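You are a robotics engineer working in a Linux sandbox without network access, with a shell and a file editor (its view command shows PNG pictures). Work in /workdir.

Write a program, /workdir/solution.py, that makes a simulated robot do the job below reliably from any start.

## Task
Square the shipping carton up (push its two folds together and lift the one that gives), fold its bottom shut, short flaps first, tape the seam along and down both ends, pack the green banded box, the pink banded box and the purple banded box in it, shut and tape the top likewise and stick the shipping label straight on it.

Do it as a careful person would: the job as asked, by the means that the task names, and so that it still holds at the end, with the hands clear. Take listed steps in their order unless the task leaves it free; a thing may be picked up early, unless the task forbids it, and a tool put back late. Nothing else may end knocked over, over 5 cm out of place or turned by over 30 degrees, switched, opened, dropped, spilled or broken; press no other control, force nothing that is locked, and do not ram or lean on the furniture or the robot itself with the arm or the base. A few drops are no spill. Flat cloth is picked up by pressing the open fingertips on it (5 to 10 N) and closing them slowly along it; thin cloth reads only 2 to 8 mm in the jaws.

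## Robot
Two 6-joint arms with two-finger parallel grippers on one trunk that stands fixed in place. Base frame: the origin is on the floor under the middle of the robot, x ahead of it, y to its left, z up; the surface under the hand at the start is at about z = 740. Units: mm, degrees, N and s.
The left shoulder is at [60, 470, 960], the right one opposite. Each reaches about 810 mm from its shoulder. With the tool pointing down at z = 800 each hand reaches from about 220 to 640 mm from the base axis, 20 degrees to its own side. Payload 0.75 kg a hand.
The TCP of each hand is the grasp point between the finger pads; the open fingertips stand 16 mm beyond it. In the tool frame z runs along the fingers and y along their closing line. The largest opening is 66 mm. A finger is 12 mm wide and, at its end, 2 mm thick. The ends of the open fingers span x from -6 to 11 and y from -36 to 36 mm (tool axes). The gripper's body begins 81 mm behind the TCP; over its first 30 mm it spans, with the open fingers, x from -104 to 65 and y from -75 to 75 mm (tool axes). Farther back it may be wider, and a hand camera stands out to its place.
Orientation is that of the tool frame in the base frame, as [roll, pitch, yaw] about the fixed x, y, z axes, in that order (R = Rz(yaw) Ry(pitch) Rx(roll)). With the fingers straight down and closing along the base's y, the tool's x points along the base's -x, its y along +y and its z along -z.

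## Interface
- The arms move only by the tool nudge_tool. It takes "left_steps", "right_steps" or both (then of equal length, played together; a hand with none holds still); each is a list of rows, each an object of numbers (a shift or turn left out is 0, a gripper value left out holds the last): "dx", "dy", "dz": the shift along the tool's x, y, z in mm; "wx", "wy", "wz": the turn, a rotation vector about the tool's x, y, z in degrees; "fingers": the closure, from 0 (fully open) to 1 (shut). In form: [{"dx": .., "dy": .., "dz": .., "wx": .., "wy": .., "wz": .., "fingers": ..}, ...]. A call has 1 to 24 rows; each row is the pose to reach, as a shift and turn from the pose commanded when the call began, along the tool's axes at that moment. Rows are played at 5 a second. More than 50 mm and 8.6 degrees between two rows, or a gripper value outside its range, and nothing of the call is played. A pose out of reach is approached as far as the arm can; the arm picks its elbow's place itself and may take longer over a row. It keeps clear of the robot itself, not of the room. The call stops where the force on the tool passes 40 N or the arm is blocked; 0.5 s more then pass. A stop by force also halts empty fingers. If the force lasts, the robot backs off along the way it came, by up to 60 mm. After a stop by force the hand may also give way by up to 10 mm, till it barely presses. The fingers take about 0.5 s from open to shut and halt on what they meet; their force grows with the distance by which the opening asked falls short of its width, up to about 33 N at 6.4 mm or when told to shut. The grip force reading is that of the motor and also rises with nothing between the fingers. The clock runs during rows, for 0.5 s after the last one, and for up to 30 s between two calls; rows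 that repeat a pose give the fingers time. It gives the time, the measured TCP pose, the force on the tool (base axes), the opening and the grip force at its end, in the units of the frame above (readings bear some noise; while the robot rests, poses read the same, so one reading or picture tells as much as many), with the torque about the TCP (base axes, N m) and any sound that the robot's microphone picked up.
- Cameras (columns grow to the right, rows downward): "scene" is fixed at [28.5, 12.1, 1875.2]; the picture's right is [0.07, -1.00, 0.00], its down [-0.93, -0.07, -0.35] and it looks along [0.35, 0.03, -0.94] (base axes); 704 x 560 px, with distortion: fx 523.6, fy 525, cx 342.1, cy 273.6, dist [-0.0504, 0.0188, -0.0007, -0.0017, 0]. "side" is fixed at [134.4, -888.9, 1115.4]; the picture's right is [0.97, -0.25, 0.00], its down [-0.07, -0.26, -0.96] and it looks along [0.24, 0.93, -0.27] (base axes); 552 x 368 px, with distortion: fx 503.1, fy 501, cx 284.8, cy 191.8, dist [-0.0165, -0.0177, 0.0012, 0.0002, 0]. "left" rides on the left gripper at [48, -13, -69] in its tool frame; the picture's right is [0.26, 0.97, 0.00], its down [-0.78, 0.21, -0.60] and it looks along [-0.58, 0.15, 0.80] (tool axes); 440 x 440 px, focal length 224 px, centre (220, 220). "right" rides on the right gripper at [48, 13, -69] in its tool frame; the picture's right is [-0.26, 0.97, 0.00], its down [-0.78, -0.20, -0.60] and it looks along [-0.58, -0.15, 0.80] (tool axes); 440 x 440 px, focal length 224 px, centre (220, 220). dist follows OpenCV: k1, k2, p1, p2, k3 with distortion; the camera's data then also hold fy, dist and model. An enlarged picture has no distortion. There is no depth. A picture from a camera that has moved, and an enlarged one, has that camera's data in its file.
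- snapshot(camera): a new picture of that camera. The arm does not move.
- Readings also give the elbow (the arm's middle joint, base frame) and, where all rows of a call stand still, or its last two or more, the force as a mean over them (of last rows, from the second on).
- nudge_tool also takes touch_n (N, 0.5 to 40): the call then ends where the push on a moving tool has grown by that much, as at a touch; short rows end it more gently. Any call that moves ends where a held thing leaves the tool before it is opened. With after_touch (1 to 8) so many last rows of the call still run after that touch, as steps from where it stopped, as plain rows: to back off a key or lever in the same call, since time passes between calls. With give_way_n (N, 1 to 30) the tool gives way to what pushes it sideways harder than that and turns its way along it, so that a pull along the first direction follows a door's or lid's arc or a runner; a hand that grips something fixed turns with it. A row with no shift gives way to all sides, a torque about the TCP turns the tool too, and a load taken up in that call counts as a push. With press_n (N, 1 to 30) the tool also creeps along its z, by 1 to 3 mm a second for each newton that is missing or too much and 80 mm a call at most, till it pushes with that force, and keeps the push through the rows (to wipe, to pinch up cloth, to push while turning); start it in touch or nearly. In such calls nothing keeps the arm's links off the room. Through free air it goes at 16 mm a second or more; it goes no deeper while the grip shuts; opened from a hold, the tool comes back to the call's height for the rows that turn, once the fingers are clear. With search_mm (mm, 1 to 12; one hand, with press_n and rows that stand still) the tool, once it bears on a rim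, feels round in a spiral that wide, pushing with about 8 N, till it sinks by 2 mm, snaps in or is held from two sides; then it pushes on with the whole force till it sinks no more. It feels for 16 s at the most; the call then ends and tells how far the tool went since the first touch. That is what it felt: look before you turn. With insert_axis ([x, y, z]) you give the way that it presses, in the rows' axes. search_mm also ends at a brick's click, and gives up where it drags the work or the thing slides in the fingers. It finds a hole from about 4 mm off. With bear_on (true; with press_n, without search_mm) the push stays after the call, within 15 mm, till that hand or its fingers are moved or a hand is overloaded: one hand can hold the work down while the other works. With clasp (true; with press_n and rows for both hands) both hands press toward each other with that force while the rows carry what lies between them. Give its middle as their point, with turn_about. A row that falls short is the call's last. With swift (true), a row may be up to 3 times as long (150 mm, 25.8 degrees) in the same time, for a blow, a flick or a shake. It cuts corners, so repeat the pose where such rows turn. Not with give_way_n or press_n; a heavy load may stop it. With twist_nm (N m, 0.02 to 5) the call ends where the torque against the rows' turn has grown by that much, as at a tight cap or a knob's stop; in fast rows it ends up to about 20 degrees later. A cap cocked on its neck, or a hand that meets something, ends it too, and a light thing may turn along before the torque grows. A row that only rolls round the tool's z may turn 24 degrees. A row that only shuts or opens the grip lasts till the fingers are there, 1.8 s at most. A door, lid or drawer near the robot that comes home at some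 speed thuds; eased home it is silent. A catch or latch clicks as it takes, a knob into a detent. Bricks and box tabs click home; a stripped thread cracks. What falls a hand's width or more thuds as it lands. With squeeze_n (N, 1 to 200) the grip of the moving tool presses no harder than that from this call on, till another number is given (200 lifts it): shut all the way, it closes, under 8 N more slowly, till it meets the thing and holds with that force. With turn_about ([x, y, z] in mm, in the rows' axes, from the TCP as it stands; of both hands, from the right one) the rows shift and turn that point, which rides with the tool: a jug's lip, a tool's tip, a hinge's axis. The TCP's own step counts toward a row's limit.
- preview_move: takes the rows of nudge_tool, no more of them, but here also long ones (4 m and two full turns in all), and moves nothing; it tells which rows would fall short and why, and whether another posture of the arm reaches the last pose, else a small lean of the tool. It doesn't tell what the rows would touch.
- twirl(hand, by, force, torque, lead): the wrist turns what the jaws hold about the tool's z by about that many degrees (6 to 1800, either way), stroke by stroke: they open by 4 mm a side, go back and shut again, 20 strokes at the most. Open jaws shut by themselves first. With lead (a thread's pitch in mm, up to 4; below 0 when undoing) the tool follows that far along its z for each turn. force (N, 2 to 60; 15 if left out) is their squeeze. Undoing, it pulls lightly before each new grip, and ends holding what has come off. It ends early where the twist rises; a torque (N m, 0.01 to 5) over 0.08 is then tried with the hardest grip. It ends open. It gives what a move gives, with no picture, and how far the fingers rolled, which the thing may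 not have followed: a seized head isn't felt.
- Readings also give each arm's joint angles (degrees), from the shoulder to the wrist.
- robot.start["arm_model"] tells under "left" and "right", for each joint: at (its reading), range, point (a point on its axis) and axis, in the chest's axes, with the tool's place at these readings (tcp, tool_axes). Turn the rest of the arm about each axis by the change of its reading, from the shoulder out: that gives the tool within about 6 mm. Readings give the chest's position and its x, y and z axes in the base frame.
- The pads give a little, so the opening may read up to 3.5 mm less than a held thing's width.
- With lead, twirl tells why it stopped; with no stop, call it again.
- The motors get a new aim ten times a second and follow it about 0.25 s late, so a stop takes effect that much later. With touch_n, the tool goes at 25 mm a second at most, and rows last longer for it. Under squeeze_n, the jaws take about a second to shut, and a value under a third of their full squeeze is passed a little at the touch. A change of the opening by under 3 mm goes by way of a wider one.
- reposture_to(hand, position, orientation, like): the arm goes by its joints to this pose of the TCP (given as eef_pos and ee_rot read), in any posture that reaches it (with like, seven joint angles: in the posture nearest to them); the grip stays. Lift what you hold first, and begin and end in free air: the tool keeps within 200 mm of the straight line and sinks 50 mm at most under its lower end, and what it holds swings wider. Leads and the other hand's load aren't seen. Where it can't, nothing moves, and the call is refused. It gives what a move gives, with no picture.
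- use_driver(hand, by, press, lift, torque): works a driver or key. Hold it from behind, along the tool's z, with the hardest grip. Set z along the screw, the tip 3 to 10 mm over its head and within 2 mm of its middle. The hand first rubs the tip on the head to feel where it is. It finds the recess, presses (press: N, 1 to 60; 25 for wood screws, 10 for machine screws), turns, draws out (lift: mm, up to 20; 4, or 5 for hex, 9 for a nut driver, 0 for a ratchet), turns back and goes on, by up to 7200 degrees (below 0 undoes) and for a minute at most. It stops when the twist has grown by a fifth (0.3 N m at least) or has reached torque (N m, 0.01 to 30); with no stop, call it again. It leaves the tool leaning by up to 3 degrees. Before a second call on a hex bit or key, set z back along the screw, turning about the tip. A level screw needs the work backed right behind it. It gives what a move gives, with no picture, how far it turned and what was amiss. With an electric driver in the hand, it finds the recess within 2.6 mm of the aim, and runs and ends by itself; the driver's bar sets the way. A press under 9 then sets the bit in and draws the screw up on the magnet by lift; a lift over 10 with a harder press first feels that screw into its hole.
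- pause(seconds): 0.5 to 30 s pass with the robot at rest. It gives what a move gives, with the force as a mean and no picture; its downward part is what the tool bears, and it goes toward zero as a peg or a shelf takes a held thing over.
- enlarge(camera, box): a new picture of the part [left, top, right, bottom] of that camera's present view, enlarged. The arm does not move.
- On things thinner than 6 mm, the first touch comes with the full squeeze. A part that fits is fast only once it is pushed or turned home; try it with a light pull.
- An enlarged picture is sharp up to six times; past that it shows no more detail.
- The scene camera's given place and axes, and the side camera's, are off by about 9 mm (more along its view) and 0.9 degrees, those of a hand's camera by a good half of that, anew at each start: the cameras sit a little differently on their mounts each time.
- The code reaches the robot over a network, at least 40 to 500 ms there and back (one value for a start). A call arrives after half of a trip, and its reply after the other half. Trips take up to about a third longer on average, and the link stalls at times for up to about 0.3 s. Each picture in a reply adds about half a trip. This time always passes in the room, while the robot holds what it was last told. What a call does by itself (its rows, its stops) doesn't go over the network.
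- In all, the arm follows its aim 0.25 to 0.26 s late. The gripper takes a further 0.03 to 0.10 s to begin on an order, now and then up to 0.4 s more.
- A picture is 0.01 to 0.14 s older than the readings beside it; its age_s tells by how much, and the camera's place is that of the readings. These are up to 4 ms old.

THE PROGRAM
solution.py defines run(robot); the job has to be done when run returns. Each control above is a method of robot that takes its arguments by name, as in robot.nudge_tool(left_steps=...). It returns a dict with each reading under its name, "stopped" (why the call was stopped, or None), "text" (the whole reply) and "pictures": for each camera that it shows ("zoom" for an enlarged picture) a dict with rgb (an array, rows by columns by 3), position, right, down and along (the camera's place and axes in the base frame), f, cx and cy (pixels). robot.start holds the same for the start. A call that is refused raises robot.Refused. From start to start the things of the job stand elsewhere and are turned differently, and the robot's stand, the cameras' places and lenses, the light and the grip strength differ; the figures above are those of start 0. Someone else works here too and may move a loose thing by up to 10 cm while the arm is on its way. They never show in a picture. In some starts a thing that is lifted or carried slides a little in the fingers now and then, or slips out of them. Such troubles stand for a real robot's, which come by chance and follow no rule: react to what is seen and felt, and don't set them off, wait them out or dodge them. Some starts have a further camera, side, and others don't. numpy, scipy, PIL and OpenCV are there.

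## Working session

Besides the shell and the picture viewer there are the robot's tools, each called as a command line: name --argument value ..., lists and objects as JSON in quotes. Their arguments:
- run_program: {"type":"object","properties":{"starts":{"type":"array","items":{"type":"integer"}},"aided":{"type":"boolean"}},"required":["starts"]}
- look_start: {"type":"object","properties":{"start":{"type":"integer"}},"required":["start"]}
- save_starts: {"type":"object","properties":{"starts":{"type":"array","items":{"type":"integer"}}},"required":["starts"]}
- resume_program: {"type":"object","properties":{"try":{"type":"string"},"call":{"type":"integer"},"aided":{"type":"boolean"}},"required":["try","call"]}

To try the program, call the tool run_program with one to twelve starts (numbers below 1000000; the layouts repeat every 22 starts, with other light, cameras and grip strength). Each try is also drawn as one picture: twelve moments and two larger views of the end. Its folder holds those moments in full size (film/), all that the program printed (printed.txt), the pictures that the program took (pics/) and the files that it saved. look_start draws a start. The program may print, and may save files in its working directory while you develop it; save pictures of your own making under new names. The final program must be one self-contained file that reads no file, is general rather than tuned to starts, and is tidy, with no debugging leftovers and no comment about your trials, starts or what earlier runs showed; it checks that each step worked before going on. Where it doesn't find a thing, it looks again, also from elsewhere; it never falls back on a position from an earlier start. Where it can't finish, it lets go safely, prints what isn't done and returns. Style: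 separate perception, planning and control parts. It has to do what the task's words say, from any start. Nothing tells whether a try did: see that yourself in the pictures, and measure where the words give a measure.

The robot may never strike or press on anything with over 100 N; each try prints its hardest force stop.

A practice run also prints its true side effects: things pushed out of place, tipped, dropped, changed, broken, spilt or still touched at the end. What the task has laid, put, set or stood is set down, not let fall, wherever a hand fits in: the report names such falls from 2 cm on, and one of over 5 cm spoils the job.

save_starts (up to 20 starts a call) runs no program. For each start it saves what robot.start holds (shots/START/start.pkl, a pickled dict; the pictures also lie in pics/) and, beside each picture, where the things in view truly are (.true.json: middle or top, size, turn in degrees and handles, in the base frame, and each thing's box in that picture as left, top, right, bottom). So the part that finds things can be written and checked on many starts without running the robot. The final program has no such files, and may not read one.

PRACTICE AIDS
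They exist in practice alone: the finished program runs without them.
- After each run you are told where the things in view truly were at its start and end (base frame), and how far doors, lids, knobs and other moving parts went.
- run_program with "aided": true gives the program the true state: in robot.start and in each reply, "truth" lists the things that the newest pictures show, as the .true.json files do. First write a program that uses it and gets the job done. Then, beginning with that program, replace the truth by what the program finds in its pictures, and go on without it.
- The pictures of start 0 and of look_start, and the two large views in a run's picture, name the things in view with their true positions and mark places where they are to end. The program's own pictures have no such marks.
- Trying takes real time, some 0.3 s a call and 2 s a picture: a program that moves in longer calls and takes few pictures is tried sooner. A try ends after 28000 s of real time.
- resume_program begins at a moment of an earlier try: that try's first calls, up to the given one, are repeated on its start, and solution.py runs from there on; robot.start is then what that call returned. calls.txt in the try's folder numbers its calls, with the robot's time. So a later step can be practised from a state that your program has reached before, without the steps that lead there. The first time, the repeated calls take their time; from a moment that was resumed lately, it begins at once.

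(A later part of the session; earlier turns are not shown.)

```bash
cd /workdir; ls; ls exp src; cat exp/s6.py
```

```text
dry.py
exp
kin.py
lg.sh
lint.py
mk.sh
mm.py
mont.py
pics
pv.sh
runs
shots
solution.py
src
start0
tmp
tr.py
exp:
a1.py
a2.py
a3.py
a4.py
base.py
dbg.py
e1.py
e2.py
e3.py
e4.py
e5.py
e6.py
e7.py
e8.py
e9.py
s1.py
s2.py
s3.py
s4.py
s5.py
s6.py
t.py

src:
a_geometry.py
d_motion.py
def putback(r,m,S):
    K=S['K']; H=S['H']; G=Pose([411,-275,0],rot_z(5))
    m.move(left=Stop(tip_at([300,230,1030],aim(-70,40)),1))
    N=vec(148,-52,746); up=lambda p,d,yaw=0: (G@Pose().turned(rot_z(yaw)@rot_y(p),N)).shifted(d)@H
    m.move(right=[gun_at(K,-185,110,-10,60)@H,up(85,[-130,50,170],-80),up(75,[-130,30,110],-35),up(68,[-80,10,40]),up(60,[-48,0,12])],step=15,turn=5)
    m.settle(['right'],3)
    m.right.load,m.right.load_at=1.5,H.inverse()@vec(-50,-17,775)
    m.move(right=[up(p,[-p*.8,0,0]) for p in range(60,-1,-10)],step=12,turn=4,free=False)
    m.right.load=0; m.move(right=[up(0,[0,0,-2])]*2,free=False); r.zoom('side',[411,-275,790],200); log('>> gun',r.T['red tape gun'])
    m.grip('right',0.2); m.move(right=up(0,[0,0,0]).shifted(-60*(G@H).R[:,2]),step=12); m.move(right=m.right.goal.shifted(Z*110))
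    r.zoom('side',[411,-275,790],200); log('>> gun',r.T['red tape gun'])
def carry(r,m,T):
    K,th=truth_box(r); K=upright(K); x=K.R[:,0]; T=Pose([*T.p[:2],K.p[2]],T.R); h=15 if K.p[2]>850 else 30
    def c(K,P,out=0,lift=0):
        a=heading(K.R[:,0]); x=K.R[:,0]; d=30 if h==15 else 55
        return (Stop(tip_at(K@vec(125+out,0,h+lift),aim(np.interp(a,[90,148],[-95,-73]),d)),1,push=-x*P),
                Stop(tip_at(K@vec(-125-out,0,h+lift),aim(np.interp(a,[90,148],[90,115]),d)),1,push=x*P))
    l,rr=c(K,0,35,60)
    m.move(left=[Stop(p,1) for p in m.sweep('left',l.pose)],right=[Stop(p,1) for p in m.sweep('right',rr.pose)],turn=8)
    both(m,[c(K,0,22)]); m.settle(HANDS,2); P=6 if h==15 else 9; up=10 if h==15 else 4
    both(m,[c(K,0),c(K,P)],step=5,free=False)
    both(m,[c(K.shifted(Z*up),P)]+[c(K.toward(T,t).shifted(Z*up),P) for t in (.25,.5,.75,1)]+[c(T.shifted(-Z*2),P),c(T.shifted(-Z*2),0)],step=10,turn=4,free=False)
    both(m,[c(T,0,25)],step=8); truth_box(r)
def back(r,m,S): carry(r,m,Pose([375,40,0],rot_z(90)))
def flip(r,m,S):
    K,th=truth_box(r); K=upright(K); W=0.45
    def c(K,f,P,out=0,up=0,end=44):
        F=K@Pose(R=rot_x(f)); x=K.R[:,0]; psi=np.interp(f,[0,45,90,135,180],[end,25,0,-25,-35]); p=vec(0,0,18)
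        return tuple(Stop((F@tip_at(p+s*X*(124.5+out),aim(90+90*s,psi))).shifted(Z*up),W,push=-s*x*P) for s in (1,-1))
    m.move(left=m.left.goal.shifted([0,30,100]),right=m.right.goal.shifted([0,-30,100]))
    l,rr=c(K,180,0,50,130)
    m.move(left=[Stop(p,W) for p in m.sweep('left',l.pose)],right=[Stop(p,W) for p in m.sweep('right',rr.pose)],turn=8)
    both(m,[c(K,180,0,22)]); m.settle(HANDS,2); P=8
    both(m,[c(K,180,0),c(K,180,P)],step=5,free=False)
    A=Pose([375,30,935],rot_z(90)); B=Pose([370,80,806.5],rot_z(90))
    both(m,[c(K.shifted(Z*25),180,P)]+[c(A,f,P) for f in (170,150,135,120,105,90)],step=10,turn=5,free=False); truth_box(r)
    both(m,[c(A,f,P) for f in (75,60,45,30)]+[c(A.toward(B,.5),10,P),c(B.shifted(Z*20),0,P,end=55)],step=10,turn=5,free=False); truth_box(r)
    both(m,[c(B.shifted(-Z*3),0,P,end=55),c(B.shifted(-Z*3),0,0,end=55)],step=4,free=False); truth_box(r)
    both(m,[c(B,0,0,25,end=55),c(B,0,0,45,160,end=55)],step=15); need(truth_box(r)[0].R[2,2]>.99)
def splay(r,m,S):
    K,th=truth_box(r); K=upright(K)
    def at(y,z,P=0): return Stop(K@tip_at([15,-y,z],aim(180,60)),1,push=-K.R@Y*P),Stop(K@tip_at([-15,y,z],aim(0,60)),1,push=K.R@Y*P)
    both(m,[at(52,185)]); m.settle(HANDS,2)
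    both(m,[at(52,112),at(85,112,1),at(125,108,2)],step=8,free=False); truth_box(r)
    r.pause(seconds=6)
    both(m,[at(70,125),at(70,190)],step=12,free=False); truth_box(r)
    m.move(right=K@tip_at([-230,0,190],aim(0,60)))
def pack(r,m,S):
    r.zoom('scene',[450,450,800],250); boxes=sorted([v for k,v in r.T.items() if 'banded' in k],key=lambda v:np.linalg.norm(v['centre'][:2]-SHOULDER['left'][:2]))
    for b,side in zip(boxes,(-1,1,0)):
        radial=heading(b['centre'][:2]-SHOULDER['left'][:2]); B=Pose([*b['centre'][:2],746],rot_z(radial+wrap(b['yaw']-radial,180)))
        H=Pose([14,0,104],aim(0,74)); g=B@H
        m.move(left=[Stop(p,0) for p in m.sweep('left',g.shifted(Z*150),4)],turn=8)
        m.move(left=g.shifted(Z*35)); m.settle(['left']); m.move(left=g,step=8); m.settle(['left'],2,1)
        log('>> w',m.grip('left',1)); m.left.load,m.left.load_at=2,H.inverse()@vec(0,0,54)
        m.move(left=[g.shifted(Z*20),g.shifted(Z*130)],step=20,free=False)
        K,th=truth_box(r); K=upright(K)
        def at(z,dip=0,back=0,tilt=15):
            B=Pose([back,0,z]).turned(rot_y(-dip),vec(back-73,0,z))
            return K@Pose([(84 if tilt else 70)*side,0,-59.5],rot_z(-90))@B.turned(rot_x(-side*tilt),vec(0,-28*side,z))@H
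        T=at(0)
        m.move(left=[Pose([380,340,1078],T.R),at(222,15,12,0)],turn=8); m.settle(['left'],2)
        need(m.move(left=[at(190,15,12,0),at(185,15,-8,0),at(180,0,-8,0)],step=8,turn=4,free=False)); r.zoom('side',K@vec(0,0,150),200)
        need(m.move(left=[at(135,0,0,10),at(15)],step=15,free=False)); m.settle(['left'],2,1)
        m.left.load=0; m.move(left=[T.shifted(-Z*2)]*2,step=5,free=False); truth_box(r); log('>>',[(k[:4],K.inverse()@vec(*v['centre']),v['tilt']) for k,v in r.T.items() if 'banded' in k])
        m.grip('left',0); m.move(left=[T.shifted(-T.R[:,2]*30),T.shifted(-T.R[:,2]*30+Z*120)],step=12)
        m.move(left=Pose([380,340,1000],T.R))
    K,th=truth_box(r); log('>>',[(k[:4],upright(K).inverse()@vec(*v['centre']),v['tilt']) for k,v in r.T.items() if 'banded' in k])
def lid(r,m,S):
    K,th=truth_box(r); K=upright(K)
    def short(side,f,y,gap=0):
        n=vec(side*cos(f),0,sin(f)); return vec(side*121.75,y,60.7)+46*vec(-side*sin(f),0,cos(f))+n*(3.75+gap),n
    def L(f,P=0,gap=0,rho=0,w=66,back=0):
        p,n=short(1,f,62,gap); return Stop(K@tip_at(p+X*back,rot_x(rho)@aim(180,np.interp(f,[20,90],[30,40])),across=w/2+1),1-w/66,push=K.R@(-n*P),at=(0,w/2+1,TIP))
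    def R(f,P=0,gap=0):
        p,n=short(-1,f,-20,gap); return Stop(K@tip_at(p,aim(0,np.interp(f,[20,90],[35,55]))),1,push=K.R@(-n*P))
    l,rr=L(0,0,35),R(0,0,35)
    both(m,[(Stop(l.pose.shifted(Z*60+K.R@X*30),0),Stop(rr.pose.shifted(Z*60),1)),(l,rr)]); m.settle(HANDS,2)
    both(m,[(L(f,2),R(f,2)) for f in (0,15,30,45,60)]+[(L(f,4),R(f,4)) for f in (75,94)],step=8,free=False); truth_box(r)
    m.move(left=[L(94,4,0,0,w) for w in (58,50,42,34,26)],free=False); truth_box(r)
    for rho in (20,40,55):
        m.move(left=L(94,4,0,rho,26),step=6,turn=4,free=False); truth_box(r)
    r.zoom('side',K@vec(0,0,70),200); r.pause(seconds=15)
    m.move(right=[R(94,0,3),Stop(R(94,0,90).pose.shifted(-K.R@X*80))],step=12,free=False); truth_box(r)
    m.move(left=[L(94,0,2,45,40),L(94,0,5,35,44,70)],step=8,turn=4,free=False); truth_box(r)
    m.move(left=K@tip_at([230,0,130],aim(180,40))); truth_box(r)
def longs2(r,m,S):
    K,th=truth_box(r); K=upright(K)
    def at(f,P=0,gap=0,s=62,f0=0): return on_flap(K,(0,-1),f,s,aim(165,35),P,35,gap),on_flap(K,(0,1),max(f,f0),s,aim(-35,45),P,-35,gap)
    l,rr=at(0,0,30); x=K.R[:,0]; y=K.R[:,1]
    both(m,[(Stop(l.pose.shifted(x*150),1),Stop(rr.pose.shifted(-x*190))),(l,rr)]); m.settle(HANDS,2); truth_box(r)
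    for fs in ((0,10,20),(30,45),(60,75,90)):
        both(m,[at(f,3) for f in fs],step=8,free=False); truth_box(r)
    r.pause(seconds=20); truth_box(r)
    both(m,[at(f,1) for f in (80,60)]+[at(45),at(45,0,30)],step=10,free=False); truth_box(r)
STAGES=[square,stand,shorts,creep,longs,shift,fetch,tape,tape2,putback,back,flip,pack,lid,longs2]
```

```bash
cd /workdir; cat src/a_geometry.py src/d_motion.py exp/dbg.py
```

```text
import numpy as np
import cv2
from scipy.ndimage import gaussian_filter, map_coordinates
from scipy.optimize import least_squares
from scipy.spatial.transform import Rotation

# ---------------------------------------------------------------------------
# Geometry and kinematics (mm, degrees, base frame)
# ---------------------------------------------------------------------------
HANDS = ("left", "right")
X, Y, Z = np.eye(3)
TABLE = 740.0
TIP = 16.0                      # the fingertips beyond the TCP
UPPER_ARM = np.array([60.0, 0.0, 300.0])
FOREARM, WRIST = 300.0, 200.0
SHOULDER = {"left": np.array([60.0, 470.0, 960.0]), "right": np.array([60.0, -470.0, 960.0])}
MIRROR = {"left": -1.0, "right": 1.0}
JOINT_LOW = np.array([-175.0, -104.0, 2.0, -175.0, -105.0, -175.0])
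JOINT_HIGH = np.array([175.0, 70.0, 178.0, 175.0, 126.0, 175.0])
FLANGE = np.array([[0.0, 0.0, 1.0], [0.0, 1.0, 0.0], [-1.0, 0.0, 0.0]])


class Trouble(Exception):
    """A step of the job could not be done."""


def vec(*values):
    return np.array(values, float)


def unit(v):
    return np.asarray(v, float) / np.linalg.norm(v)


def sin(deg):
    return np.sin(np.radians(deg))


def cos(deg):
    return np.cos(np.radians(deg))


def heading(v):
    return np.degrees(np.arctan2(v[1], v[0]))


def wrap(deg, period=360.0):
    return (deg + period / 2) % period - period / 2


def rot_x(deg):
    c, s = cos(deg), sin(deg)
    return np.array([[1, 0, 0], [0, c, -s], [0, s, c]])


def rot_y(deg):
    c, s = cos(deg), sin(deg)
    return np.array([[c, 0, s], [0, 1, 0], [-s, 0, c]])


def rot_z(deg):
    c, s = cos(deg), sin(deg)
    return np.array([[c, -s, 0], [s, c, 0], [0, 0, 1]])


def from_rotvec(deg):
    return cv2.Rodrigues(np.radians(np.asarray(deg, float)))[0]


def to_rotvec(R):
    return Rotation.from_matrix(R).as_rotvec(degrees=True)


def aim(azimuth, down, roll=0.0):
    """Tool axes with the fingers toward an azimuth and so far below level; at roll 0 they close level."""
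    return rot_z(azimuth) @ rot_y(90 + down) @ rot_z(roll)


class Pose:
    """A place and three axes."""

    def __init__(self, p=(0, 0, 0), R=None):
        self.p = np.array(p, float)
        self.R = np.eye(3) if R is None else np.array(R, float)

    def __matmul__(self, other):
        if isinstance(other, Pose):
            return Pose(self.p + self.R @ other.p, self.R @ other.R)
        return self.p + np.asarray(other, float) @ self.R.T

    def inverse(self):
        return Pose(-self.R.T @ self.p, self.R.T)

    def shifted(self, d):
        return Pose(self.p + np.asarray(d, float), self.R)

    def turned(self, R, about):
        return Pose(np.asarray(about) + R @ (self.p - about), R @ self.R)

    def toward(self, other, t):
        return Pose(self.p + (other.p - self.p) * t, self.R @ from_rotvec(to_rotvec(self.R.T @ other.R) * t))

    def gap(self, other):
        return np.linalg.norm(other.p - self.p), np.linalg.norm(to_rotvec(self.R.T @ other.R))


def tip_at(point, R, across=0.0):
    """The TCP pose that puts the fingertips (or the point `across` mm along the tool's y) on a point."""
    return Pose(np.asarray(point, float) - R @ vec(0, across, TIP), R)


def arm_points(hand, q):
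    """The elbow, the wrist's centre and the tool's axes."""
    s = MIRROR[hand]
    upper = rot_z(s * q[0]) @ rot_y(q[1])
    fore = upper @ rot_y(q[2] - 90)
    elbow = SHOULDER[hand] + upper @ UPPER_ARM
    return elbow, elbow + fore[:, 0] * FOREARM, fore @ rot_x(s * q[3]) @ rot_y(q[4]) @ rot_x(s * q[5]) @ FLANGE


def forward(hand, q):
    _, wrist, R = arm_points(hand, q)
    return Pose(wrist + WRIST * R[:, 2], R)


def inverse(hand, pose, near=None):
    """The joint angles for a TCP pose, in the posture nearest to `near`; None beyond the arm's length."""
    w = pose.p - WRIST * pose.R[:, 2] - SHOULDER[hand]
    flat, reach, upper = np.hypot(w[0], w[1]), np.linalg.norm(w), np.linalg.norm(UPPER_ARM)
    c = (reach ** 2 + upper ** 2 - FOREARM ** 2) / (2 * reach * upper)
    if abs(c) > 1:
        return None
    rise = np.degrees(np.arctan2(w[2], flat) + np.arccos(c))
    slope = heading((flat - upper * cos(rise), w[2] - upper * sin(rise)))
    lean = 90 - rise - heading((UPPER_ARM[2], UPPER_ARM[0]))
    M = (rot_z(heading(w)) @ rot_y(-slope)).T @ pose.R @ FLANGE.T
    s = MIRROR[hand]
    q = vec(s * heading(w), lean, 90 - slope - lean, s * heading((-M[2, 0], M[1, 0])),
            np.degrees(np.arccos(np.clip(M[0, 0], -1, 1))), s * heading((M[0, 2], M[0, 1])))
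    if near is None:
        return q
    flipped = q * vec(1, 1, 1, 1, -1, 1) + vec(0, 0, 0, 180, 0, 180)
    options = [near + wrap(c - near) for c in (q, flipped)]
    return min(options, key=lambda c: np.abs(c - near).sum())


def jacobian(hand, q, point):
    """How a point that rides with the tool moves (mm) for one radian at each joint."""
    s = MIRROR[hand]
    elbow, wrist, R = arm_points(hand, q)
    level, along = rot_z(s * q[0]) @ Y, (wrist - elbow) / FOREARM
    bend = from_rotvec(along * s * q[3]) @ level
    joints = ((s * Z, SHOULDER[hand]), (level, SHOULDER[hand]), (level, elbow),
              (s * along, wrist), (bend, wrist), (s * R[:, 2], wrist))
    return np.array([np.cross(axis, point - origin) for axis, origin in joints]).T


def joint_margin(q):
    return -180.0 if q is None else min((q - JOINT_LOW).min(), (JOINT_HIGH - q).min())


# ---------------------------------------------------------------------------
# Control: moving the arms
# ---------------------------------------------------------------------------
STIFFNESS = vec(68.0, 265.0, 260.0, 40.0, 60.0, 10.4)     # N m a radian, from the waist to the wrist


class Stop:
    """A waypoint: a pose, a finger closure, and a push (N) that the point `at` (tool frame) is to exert there."""

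    def __init__(self, pose, fingers=None, push=(0, 0, 0), at=(0, 0, TIP)):
        self.pose, self.fingers, self.push, self.at = pose, fingers, np.array(push, float), np.array(at, float)

    def toward(self, other, t):
        return Stop(self.pose.toward(other.pose, t), other.fingers, self.push + (other.push - self.push) * t, other.at)


class Arm:
    """One arm: where it is told to be, where it is, and what its joints' offsets and friction are."""

    def __init__(self, name, reply):
        self.name = name
        self.offset = np.zeros(6)                                   # true angles less read angles
        self.drag = np.c_[np.zeros(6), [0.15, 0.55, 0.45, 0.25, 0.3, 0.25]]   # droop and friction band
        self.drag_cov = np.tile(np.diag([0.3, 0.03]), (6, 1, 1))
        self.way = np.zeros(6)
        self.load, self.load_at = 0.0, np.zeros(3)                  # weight held (N), and where (tool frame)
        self.read(reply)
        self.resync()

    def read(self, reply):
        rpy = reply[self.name + "_ee_rot"]
        self.reading = Pose(reply[self.name + "_eef_pos"], rot_z(rpy[2]) @ rot_y(rpy[1]) @ rot_x(rpy[0]))
        angles = np.delete(np.array(reply[self.name + "_joint angles"], float), 2)
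        finer = inverse(self.name, self.reading, angles)
        self.angles = finer if finer is not None and np.abs(finer - angles).max() < 0.5 else angles
        self.force = np.array(reply[self.name + "_ft_force"], float)
        self.width = reply[self.name + "_gripper_width"]

    def resync(self):
        self.command, self.command_angles = self.reading, self.angles
        self.aim, self.goal_angles = Stop(self.pose), self.angles + self.offset

    @property
    def goal(self):
        return self.aim.pose

    @property
    def pose(self):
        return forward(self.name, self.angles + self.offset)

    @property
    def tip(self):
        return self.pose @ vec(0, 0, TIP)

    def commands(self, stops, free):
        """For each stop the (goal angles, way, command angles) that make up for offsets, friction and give."""
        out, way = [], self.way.copy()
        last = self.angles + self.offset if free else self.goal_angles
        near = self.goal_angles
        for stop in stops:
            pose = stop.pose
            near = inverse(self.name, pose, near)
            if joint_margin(None if near is None else near - self.offset) < 1.0:
                raise Trouble("the %s arm cannot reach %s" % (self.name, np.round(pose.p)))
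            moves = np.abs(near - last) > 0.06
            way = np.where(moves, np.sign(near - last), way)
            last = np.where(moves, near, last)
            torque = (stop.push @ jacobian(self.name, near, pose @ stop.at)
                      + self.load * Z @ jacobian(self.name, near, pose @ self.load_at))
            give = np.degrees(torque / 1000 / STIFFNESS)
            out.append((near, way, near - self.offset - self.drag[:, 0] + way * self.drag[:, 1] + give))
        return out

    def learn(self, before):
        """After a move through free air, refine the droop and friction of the joints that moved."""
        error = self.angles - self.command_angles
        for j in np.flatnonzero((np.abs(self.angles - before) > 0.15) & (np.abs(error) < 2.5)):
            H = vec(1, -self.way[j])
            P = self.drag_cov[j] + np.diag([0.02, 0.0005])
            gain = P @ H / (H @ P @ H + 0.03)
            self.drag[j] += gain * (error[j] - H @ self.drag[j])
            self.drag_cov[j] = P - np.outer(gain, H @ P)
        self.drag[:, 1] = np.clip(self.drag[:, 1], 0.0, 1.0)


class Motion:
    """Plays paths of true poses. A waypoint is a Pose or a Stop."""

    ROWS = 24

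    def __init__(self, robot):
        self.robot = robot
        self.reply = robot.start
        self.arms = {h: Arm(h, robot.start) for h in HANDS}
        self.left, self.right = self.arms["left"], self.arms["right"]

    def take(self, reply):
        self.reply = reply
        for arm in self.arms.values():
            arm.read(reply)
        return reply

    def spread(self, paths, step, turn):
        """Cut the waypoints of one or both hands into rows that are played together."""
        rows = {h: [] for h in paths}
        at = {h: self.arms[h].aim for h in paths}
        for points in zip(*paths.values()):
            points = {h: w if isinstance(w, Stop) else Stop(w) for h, w in zip(paths, points)}
            gaps = np.array([at[h].pose.gap(w.pose) + (np.linalg.norm(w.push - at[h].push),) for h, w in points.items()])
            n = max(1, int(np.ceil((gaps / (step, turn, 2.0)).max() - 1e-6)))
            for h, stop in points.items():
                rows[h] += [at[h].toward(stop, (k + 1) / n) for k in range(n)]
                at[h] = stop
        return rows

    def move(self, left=None, right=None, step=30.0, turn=6.0, free=True, **options):
        """Follow the waypoints; `free` tells that nothing is touched. False where the robot stopped early."""
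        paths = {h: w if isinstance(w, list) else [w] for h, w in zip(HANDS, (left, right)) if w is not None}
        rows = self.spread(paths, step, turn)
        for h in rows:
            self.arms[h].commands(rows[h], free)
        count = len(next(iter(rows.values())))
        for first in range(0, count, self.ROWS):
            if not self.play({h: r[first:first + self.ROWS] for h, r in rows.items()}, free, options):
                return False
        return True

    def play(self, rows, free, options):
        plans, steps = {}, {}
        for h, hand_rows in rows.items():
            arm = self.arms[h]
            plans[h] = arm.commands(hand_rows, free)
            steps[h + "_steps"], previous = [], arm.command
            for (_, _, angles), stop in zip(plans[h], hand_rows):
                target = forward(h, angles)
                excess = max(np.array(previous.gap(target)) / (49.0, 8.4))
                previous = previous.toward(target, 1 / excess) if excess > 1 else target
                change = arm.command.inverse() @ previous
                row = dict(zip(("dx", "dy", "dz", "wx", "wy", "wz"), map(float, np.r_[change.p, to_rotvec(change.R)])))
                if stop.fingers is not None:
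                    row["fingers"] = float(stop.fingers)
                steps[h + "_steps"].append(row)
            plans[h] = plans[h][-1] + (previous, arm.angles)
        reply = self.take(self.robot.nudge_tool(**steps, **options))
        halted = bool(reply["stopped"])
        for h, (goal_angles, way, angles, command, before) in plans.items():
            arm = self.arms[h]
            arm.aim, arm.goal_angles, arm.way = rows[h][-1], goal_angles, way
            arm.command, arm.command_angles = command, angles
            if halted or h + " hand out of reach" in reply["text"]:
                arm.resync()
            elif free:
                arm.learn(before)
        return not halted

    def sweep(self, hand, pose, count=8):
        """Waypoints on which the joints go evenly to a pose, with the wrist bent its usual way."""
        start, end = self.arms[hand].goal_angles, inverse(hand, pose)
        if end is None:
            raise Trouble("the %s arm cannot reach %s" % (hand, np.round(pose.p)))
        return [forward(hand, start + (end - start) * (k + 1) / count) for k in range(count)]

    def settle(self, hands, within=1.2, tries=3):
        """In free air, correct the hands till their tips are that close to where they were sent."""
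        for _ in range(tries):
            off = {h: [self.arms[h].goal] * 2 for h in hands
                   if np.linalg.norm(self.arms[h].goal @ vec(0, 0, TIP) - self.arms[h].tip) > within}
            if not off:
                return
            self.move(**off)

    def grip(self, hand, closure, rows=3, **options):
        """Move only the fingers."""
        self.take(self.robot.nudge_tool(**{hand + "_steps": [{"fingers": float(closure)}] * rows}, **options))
        if self.reply["stopped"]:
            self.arms[hand].resync()
        return self.arms[hand].width


# ---- debugging aids (never in the final program)
import pickle, json, time
np.set_printoptions(precision=1, suppress=True, linewidth=250)
_L = []
def log(*a):
    if not _L: _L.append(open('log.txt', 'w', buffering=1))
    print(*a, file=_L[0])
class Spy:
    def __init__(s, robot):
        s.r = robot; s.start = robot.start; s.Refused = robot.Refused; s.T = {}; s.fresh = set(); s.n = 0
        s.cams = dict(robot.start.get('pictures', {})); s.note(robot.start)
    def note(s, r):
        for x in r.get('truth') or []:
            n = x['name'].replace('shipping ', '').replace('carton ', ''); s.T[n] = x; s.fresh.add(n)
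        for k, c in r.get('pictures', {}).items(): s.cams[k] = c
        return r
    def __getattr__(s, k):
        f = getattr(s.r, k)
        def g(**kw):
            s.n += 1
            return s.note(f(**kw))
        return g
    def zoom(s, cam, P, r):
        if cam not in s.cams: s.snapshot(camera=cam)
        c = s.cams[cam]; d = np.array(P) - c['position']; z = d @ c['along']
        u = [c['cx'] + c['f'] * (d @ c['right']) / z, c['cy'] + c['f'] * (d @ c['down']) / z]; h, w = c['rgb'].shape[:2]
        r = r * c['f'] / z
        box = [int(np.clip(x, 0, m)) for x, m in zip([u[0] - r, u[1] - r * h / w, u[0] + r, u[1] + r * h / w], [w, h, w, h])]
        return s.enlarge(camera=cam, box=box)
    def state(s, tag=''):
        T = s.T; c = T.get('carton', {}) if 'carton' in s.fresh else {}
        log('#%d' % s.n, tag, '   carton', c.get('centre'), c.get('yaw'), c.get('tilt'), ' '.join('%s=%.0f' % (k[:2] + k.split()[1][0].upper(), v['now']) for k, v in sorted(T.items(), key=lambda kv: kv[0].split()[1:2] + [kv[0]]) if 'now' in v and k in s.fresh)); s.fresh = set()
_play = Motion.play
def play(self, rows, free, options):
    want = {h: rows[h][-1].pose for h in rows}
    ok = _play(self, rows, free, options)
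    for h in rows:
        a = self.arms[h]; t = want[h] @ vec(0, 0, TIP)
        log('  #%d t%.0f %s tip' % (self.robot.n, self.reply['time'], h[0]), *t.round().astype(int), 'err', *(a.tip - t).round(1), 'r%.1f' % a.pose.gap(want[h])[1], 'F', *a.force.round().astype(int), 'w%.1f' % a.width, 'q', *a.angles.round().astype(int))
    if ok:
        with open('stiff.jsonl', 'a') as f:
            for h in rows:
                a = self.arms[h]; f.write(json.dumps([h, list(a.command_angles), list(a.angles), list(a.force), self.reply[h + '_wrist_torque']]) + '\n')
    extra = [l[:170] for l in self.reply['text'].split('\n') if not l.startswith(('time', 'left_', 'right_', 'chest', 'right joints', 'left joints', 'truth', 'stops so far'))]
    if extra: log('     !!', extra)
    return ok
Motion.play = play
def begin(robot, calib=None):
    r = Spy(robot); m = Motion(r)
    calib = calib or {'left': [-0.07, -0.29, 0.3, 0.55, -0.63, -3.13], 'right': [0.66, -0.35, 0.72, -1.58, -2.26, -1.81]}
    for h in HANDS: m.arms[h].offset = np.array(calib[h]); m.arms[h].resync()
    return r, m
def frame(r):
    r.zoom('scene',[378,50,750],300); c=r.T['carton']
    return Pose([c['centre'][0],c['centre'][1],0],rot_z(c['yaw']+90))

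# ---- stages with checkpoints
import base64, io
class Pk(pickle.Pickler):
    def persistent_id(s,o):
        if not isinstance(o,type) and type(o).__name__ in globals() and globals()[type(o).__name__] is type(o) and type(o) is not Rotation: return (type(o).__name__,o.__dict__)
class Unp(pickle.Unpickler):
    def persistent_load(s,i):
        o=object.__new__(globals()[i[0]]); o.__dict__.update(i[1]); return o
def dumps(o):
    b=io.BytesIO(); Pk(b).dump(o); return base64.b64encode(b.getvalue()).decode()
def truth_box(r, cam='scene', P=(380,40,850)):
    """carton frame (x to left wall, y front->back wall, z to top flaps) and shear from the truth"""
    r.fresh=set(); r.zoom(cam,P,320); T={k:r.T[k] for k in r.fresh}
    th=[v['now'] if 'back' not in k else 180-v['now'] for k,v in T.items() if k.endswith('wall')]; th=np.mean(th) if th else 90
    u=vec(-cos(th),sin(th),0); A=vec(120,0,0)-82.5*u; B=A-[240,0,0]
    W={'front':((A+B)/2,-Y),'back':((A+B)/2+165*u,Y),'left':(A+82.5*u,vec(sin(th),cos(th),0)),'right':(B+82.5*u,-vec(sin(th),cos(th),0))}
    a,b=[],[]
    for w,(c,n) in W.items():
        k='carton' if w=='front' else w+' wall'
        if k in T: a.append(c+1.75*n); b.append(T[k]['centre'])
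        for e,s in (('top',1),('bottom',-1)):
            k='%s %s flap'%(w,e)
            if k in T:
                f=T[k]['now']; h=64.5 if w in('front','back') else 60.7
                a.append(c+s*h*Z+42*(s*Z*cos(f)-n*sin(f))+1.75*n); b.append(T[k]['centre'])
    a,b=np.array(a),np.array(b); R=Rotation.align_vectors(b-b.mean(0),a-a.mean(0))[0].as_matrix(); K=Pose(b.mean(0)-R@a.mean(0),R)
    log('#%d >> box'%r.n,K.p,'az %.1f'%heading(R[:,0]),'x_z %.1f'%np.degrees(np.arcsin(R[2,0])),'up',(R[:,2]*100).round().astype(int),'fit %.1f'%np.abs(K@a-b).max(),'th %.0f'%th,' '.join('%s=%.0f'%(k[:2]+k.split()[1][0].upper(),v['now']) for k,v in sorted(T.items(),key=lambda kv:kv[0].split()[1:2]+[kv[0]]) if 'flap' in k), *[v for k,v in T.items() if 'tape' in k and 'gun' not in k])
    return K,th
def upright(K):
    az=heading(K.R[:,0]); az=az if az>-20 else az+180
    return Pose(K.p,rot_z(az))
def run(robot):
    r,m=begin(robot); S={}; todo=STAGES
    if RESUME:
        name,n,arms,S=Unp(io.BytesIO(base64.b64decode(RESUME))).load(); r.n=n
        for h in HANDS: m.arms[h].__dict__.update(arms[h])
        todo=STAGES[[f.__name__ for f in STAGES].index(name)+1:]
    for f in todo:
        log('>> ====',f.__name__)
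        try: f(r,m,S)
        except Trouble as e: log('>> TROUBLE',e); print('TROUBLE',e); break
        open('ck_%s.txt'%f.__name__,'w').write('%d %s'%(r.n,dumps((f.__name__,r.n,{h:a.__dict__ for h,a in m.arms.items()},S))))
        log('>> checkpoint',f.__name__,r.n)
```

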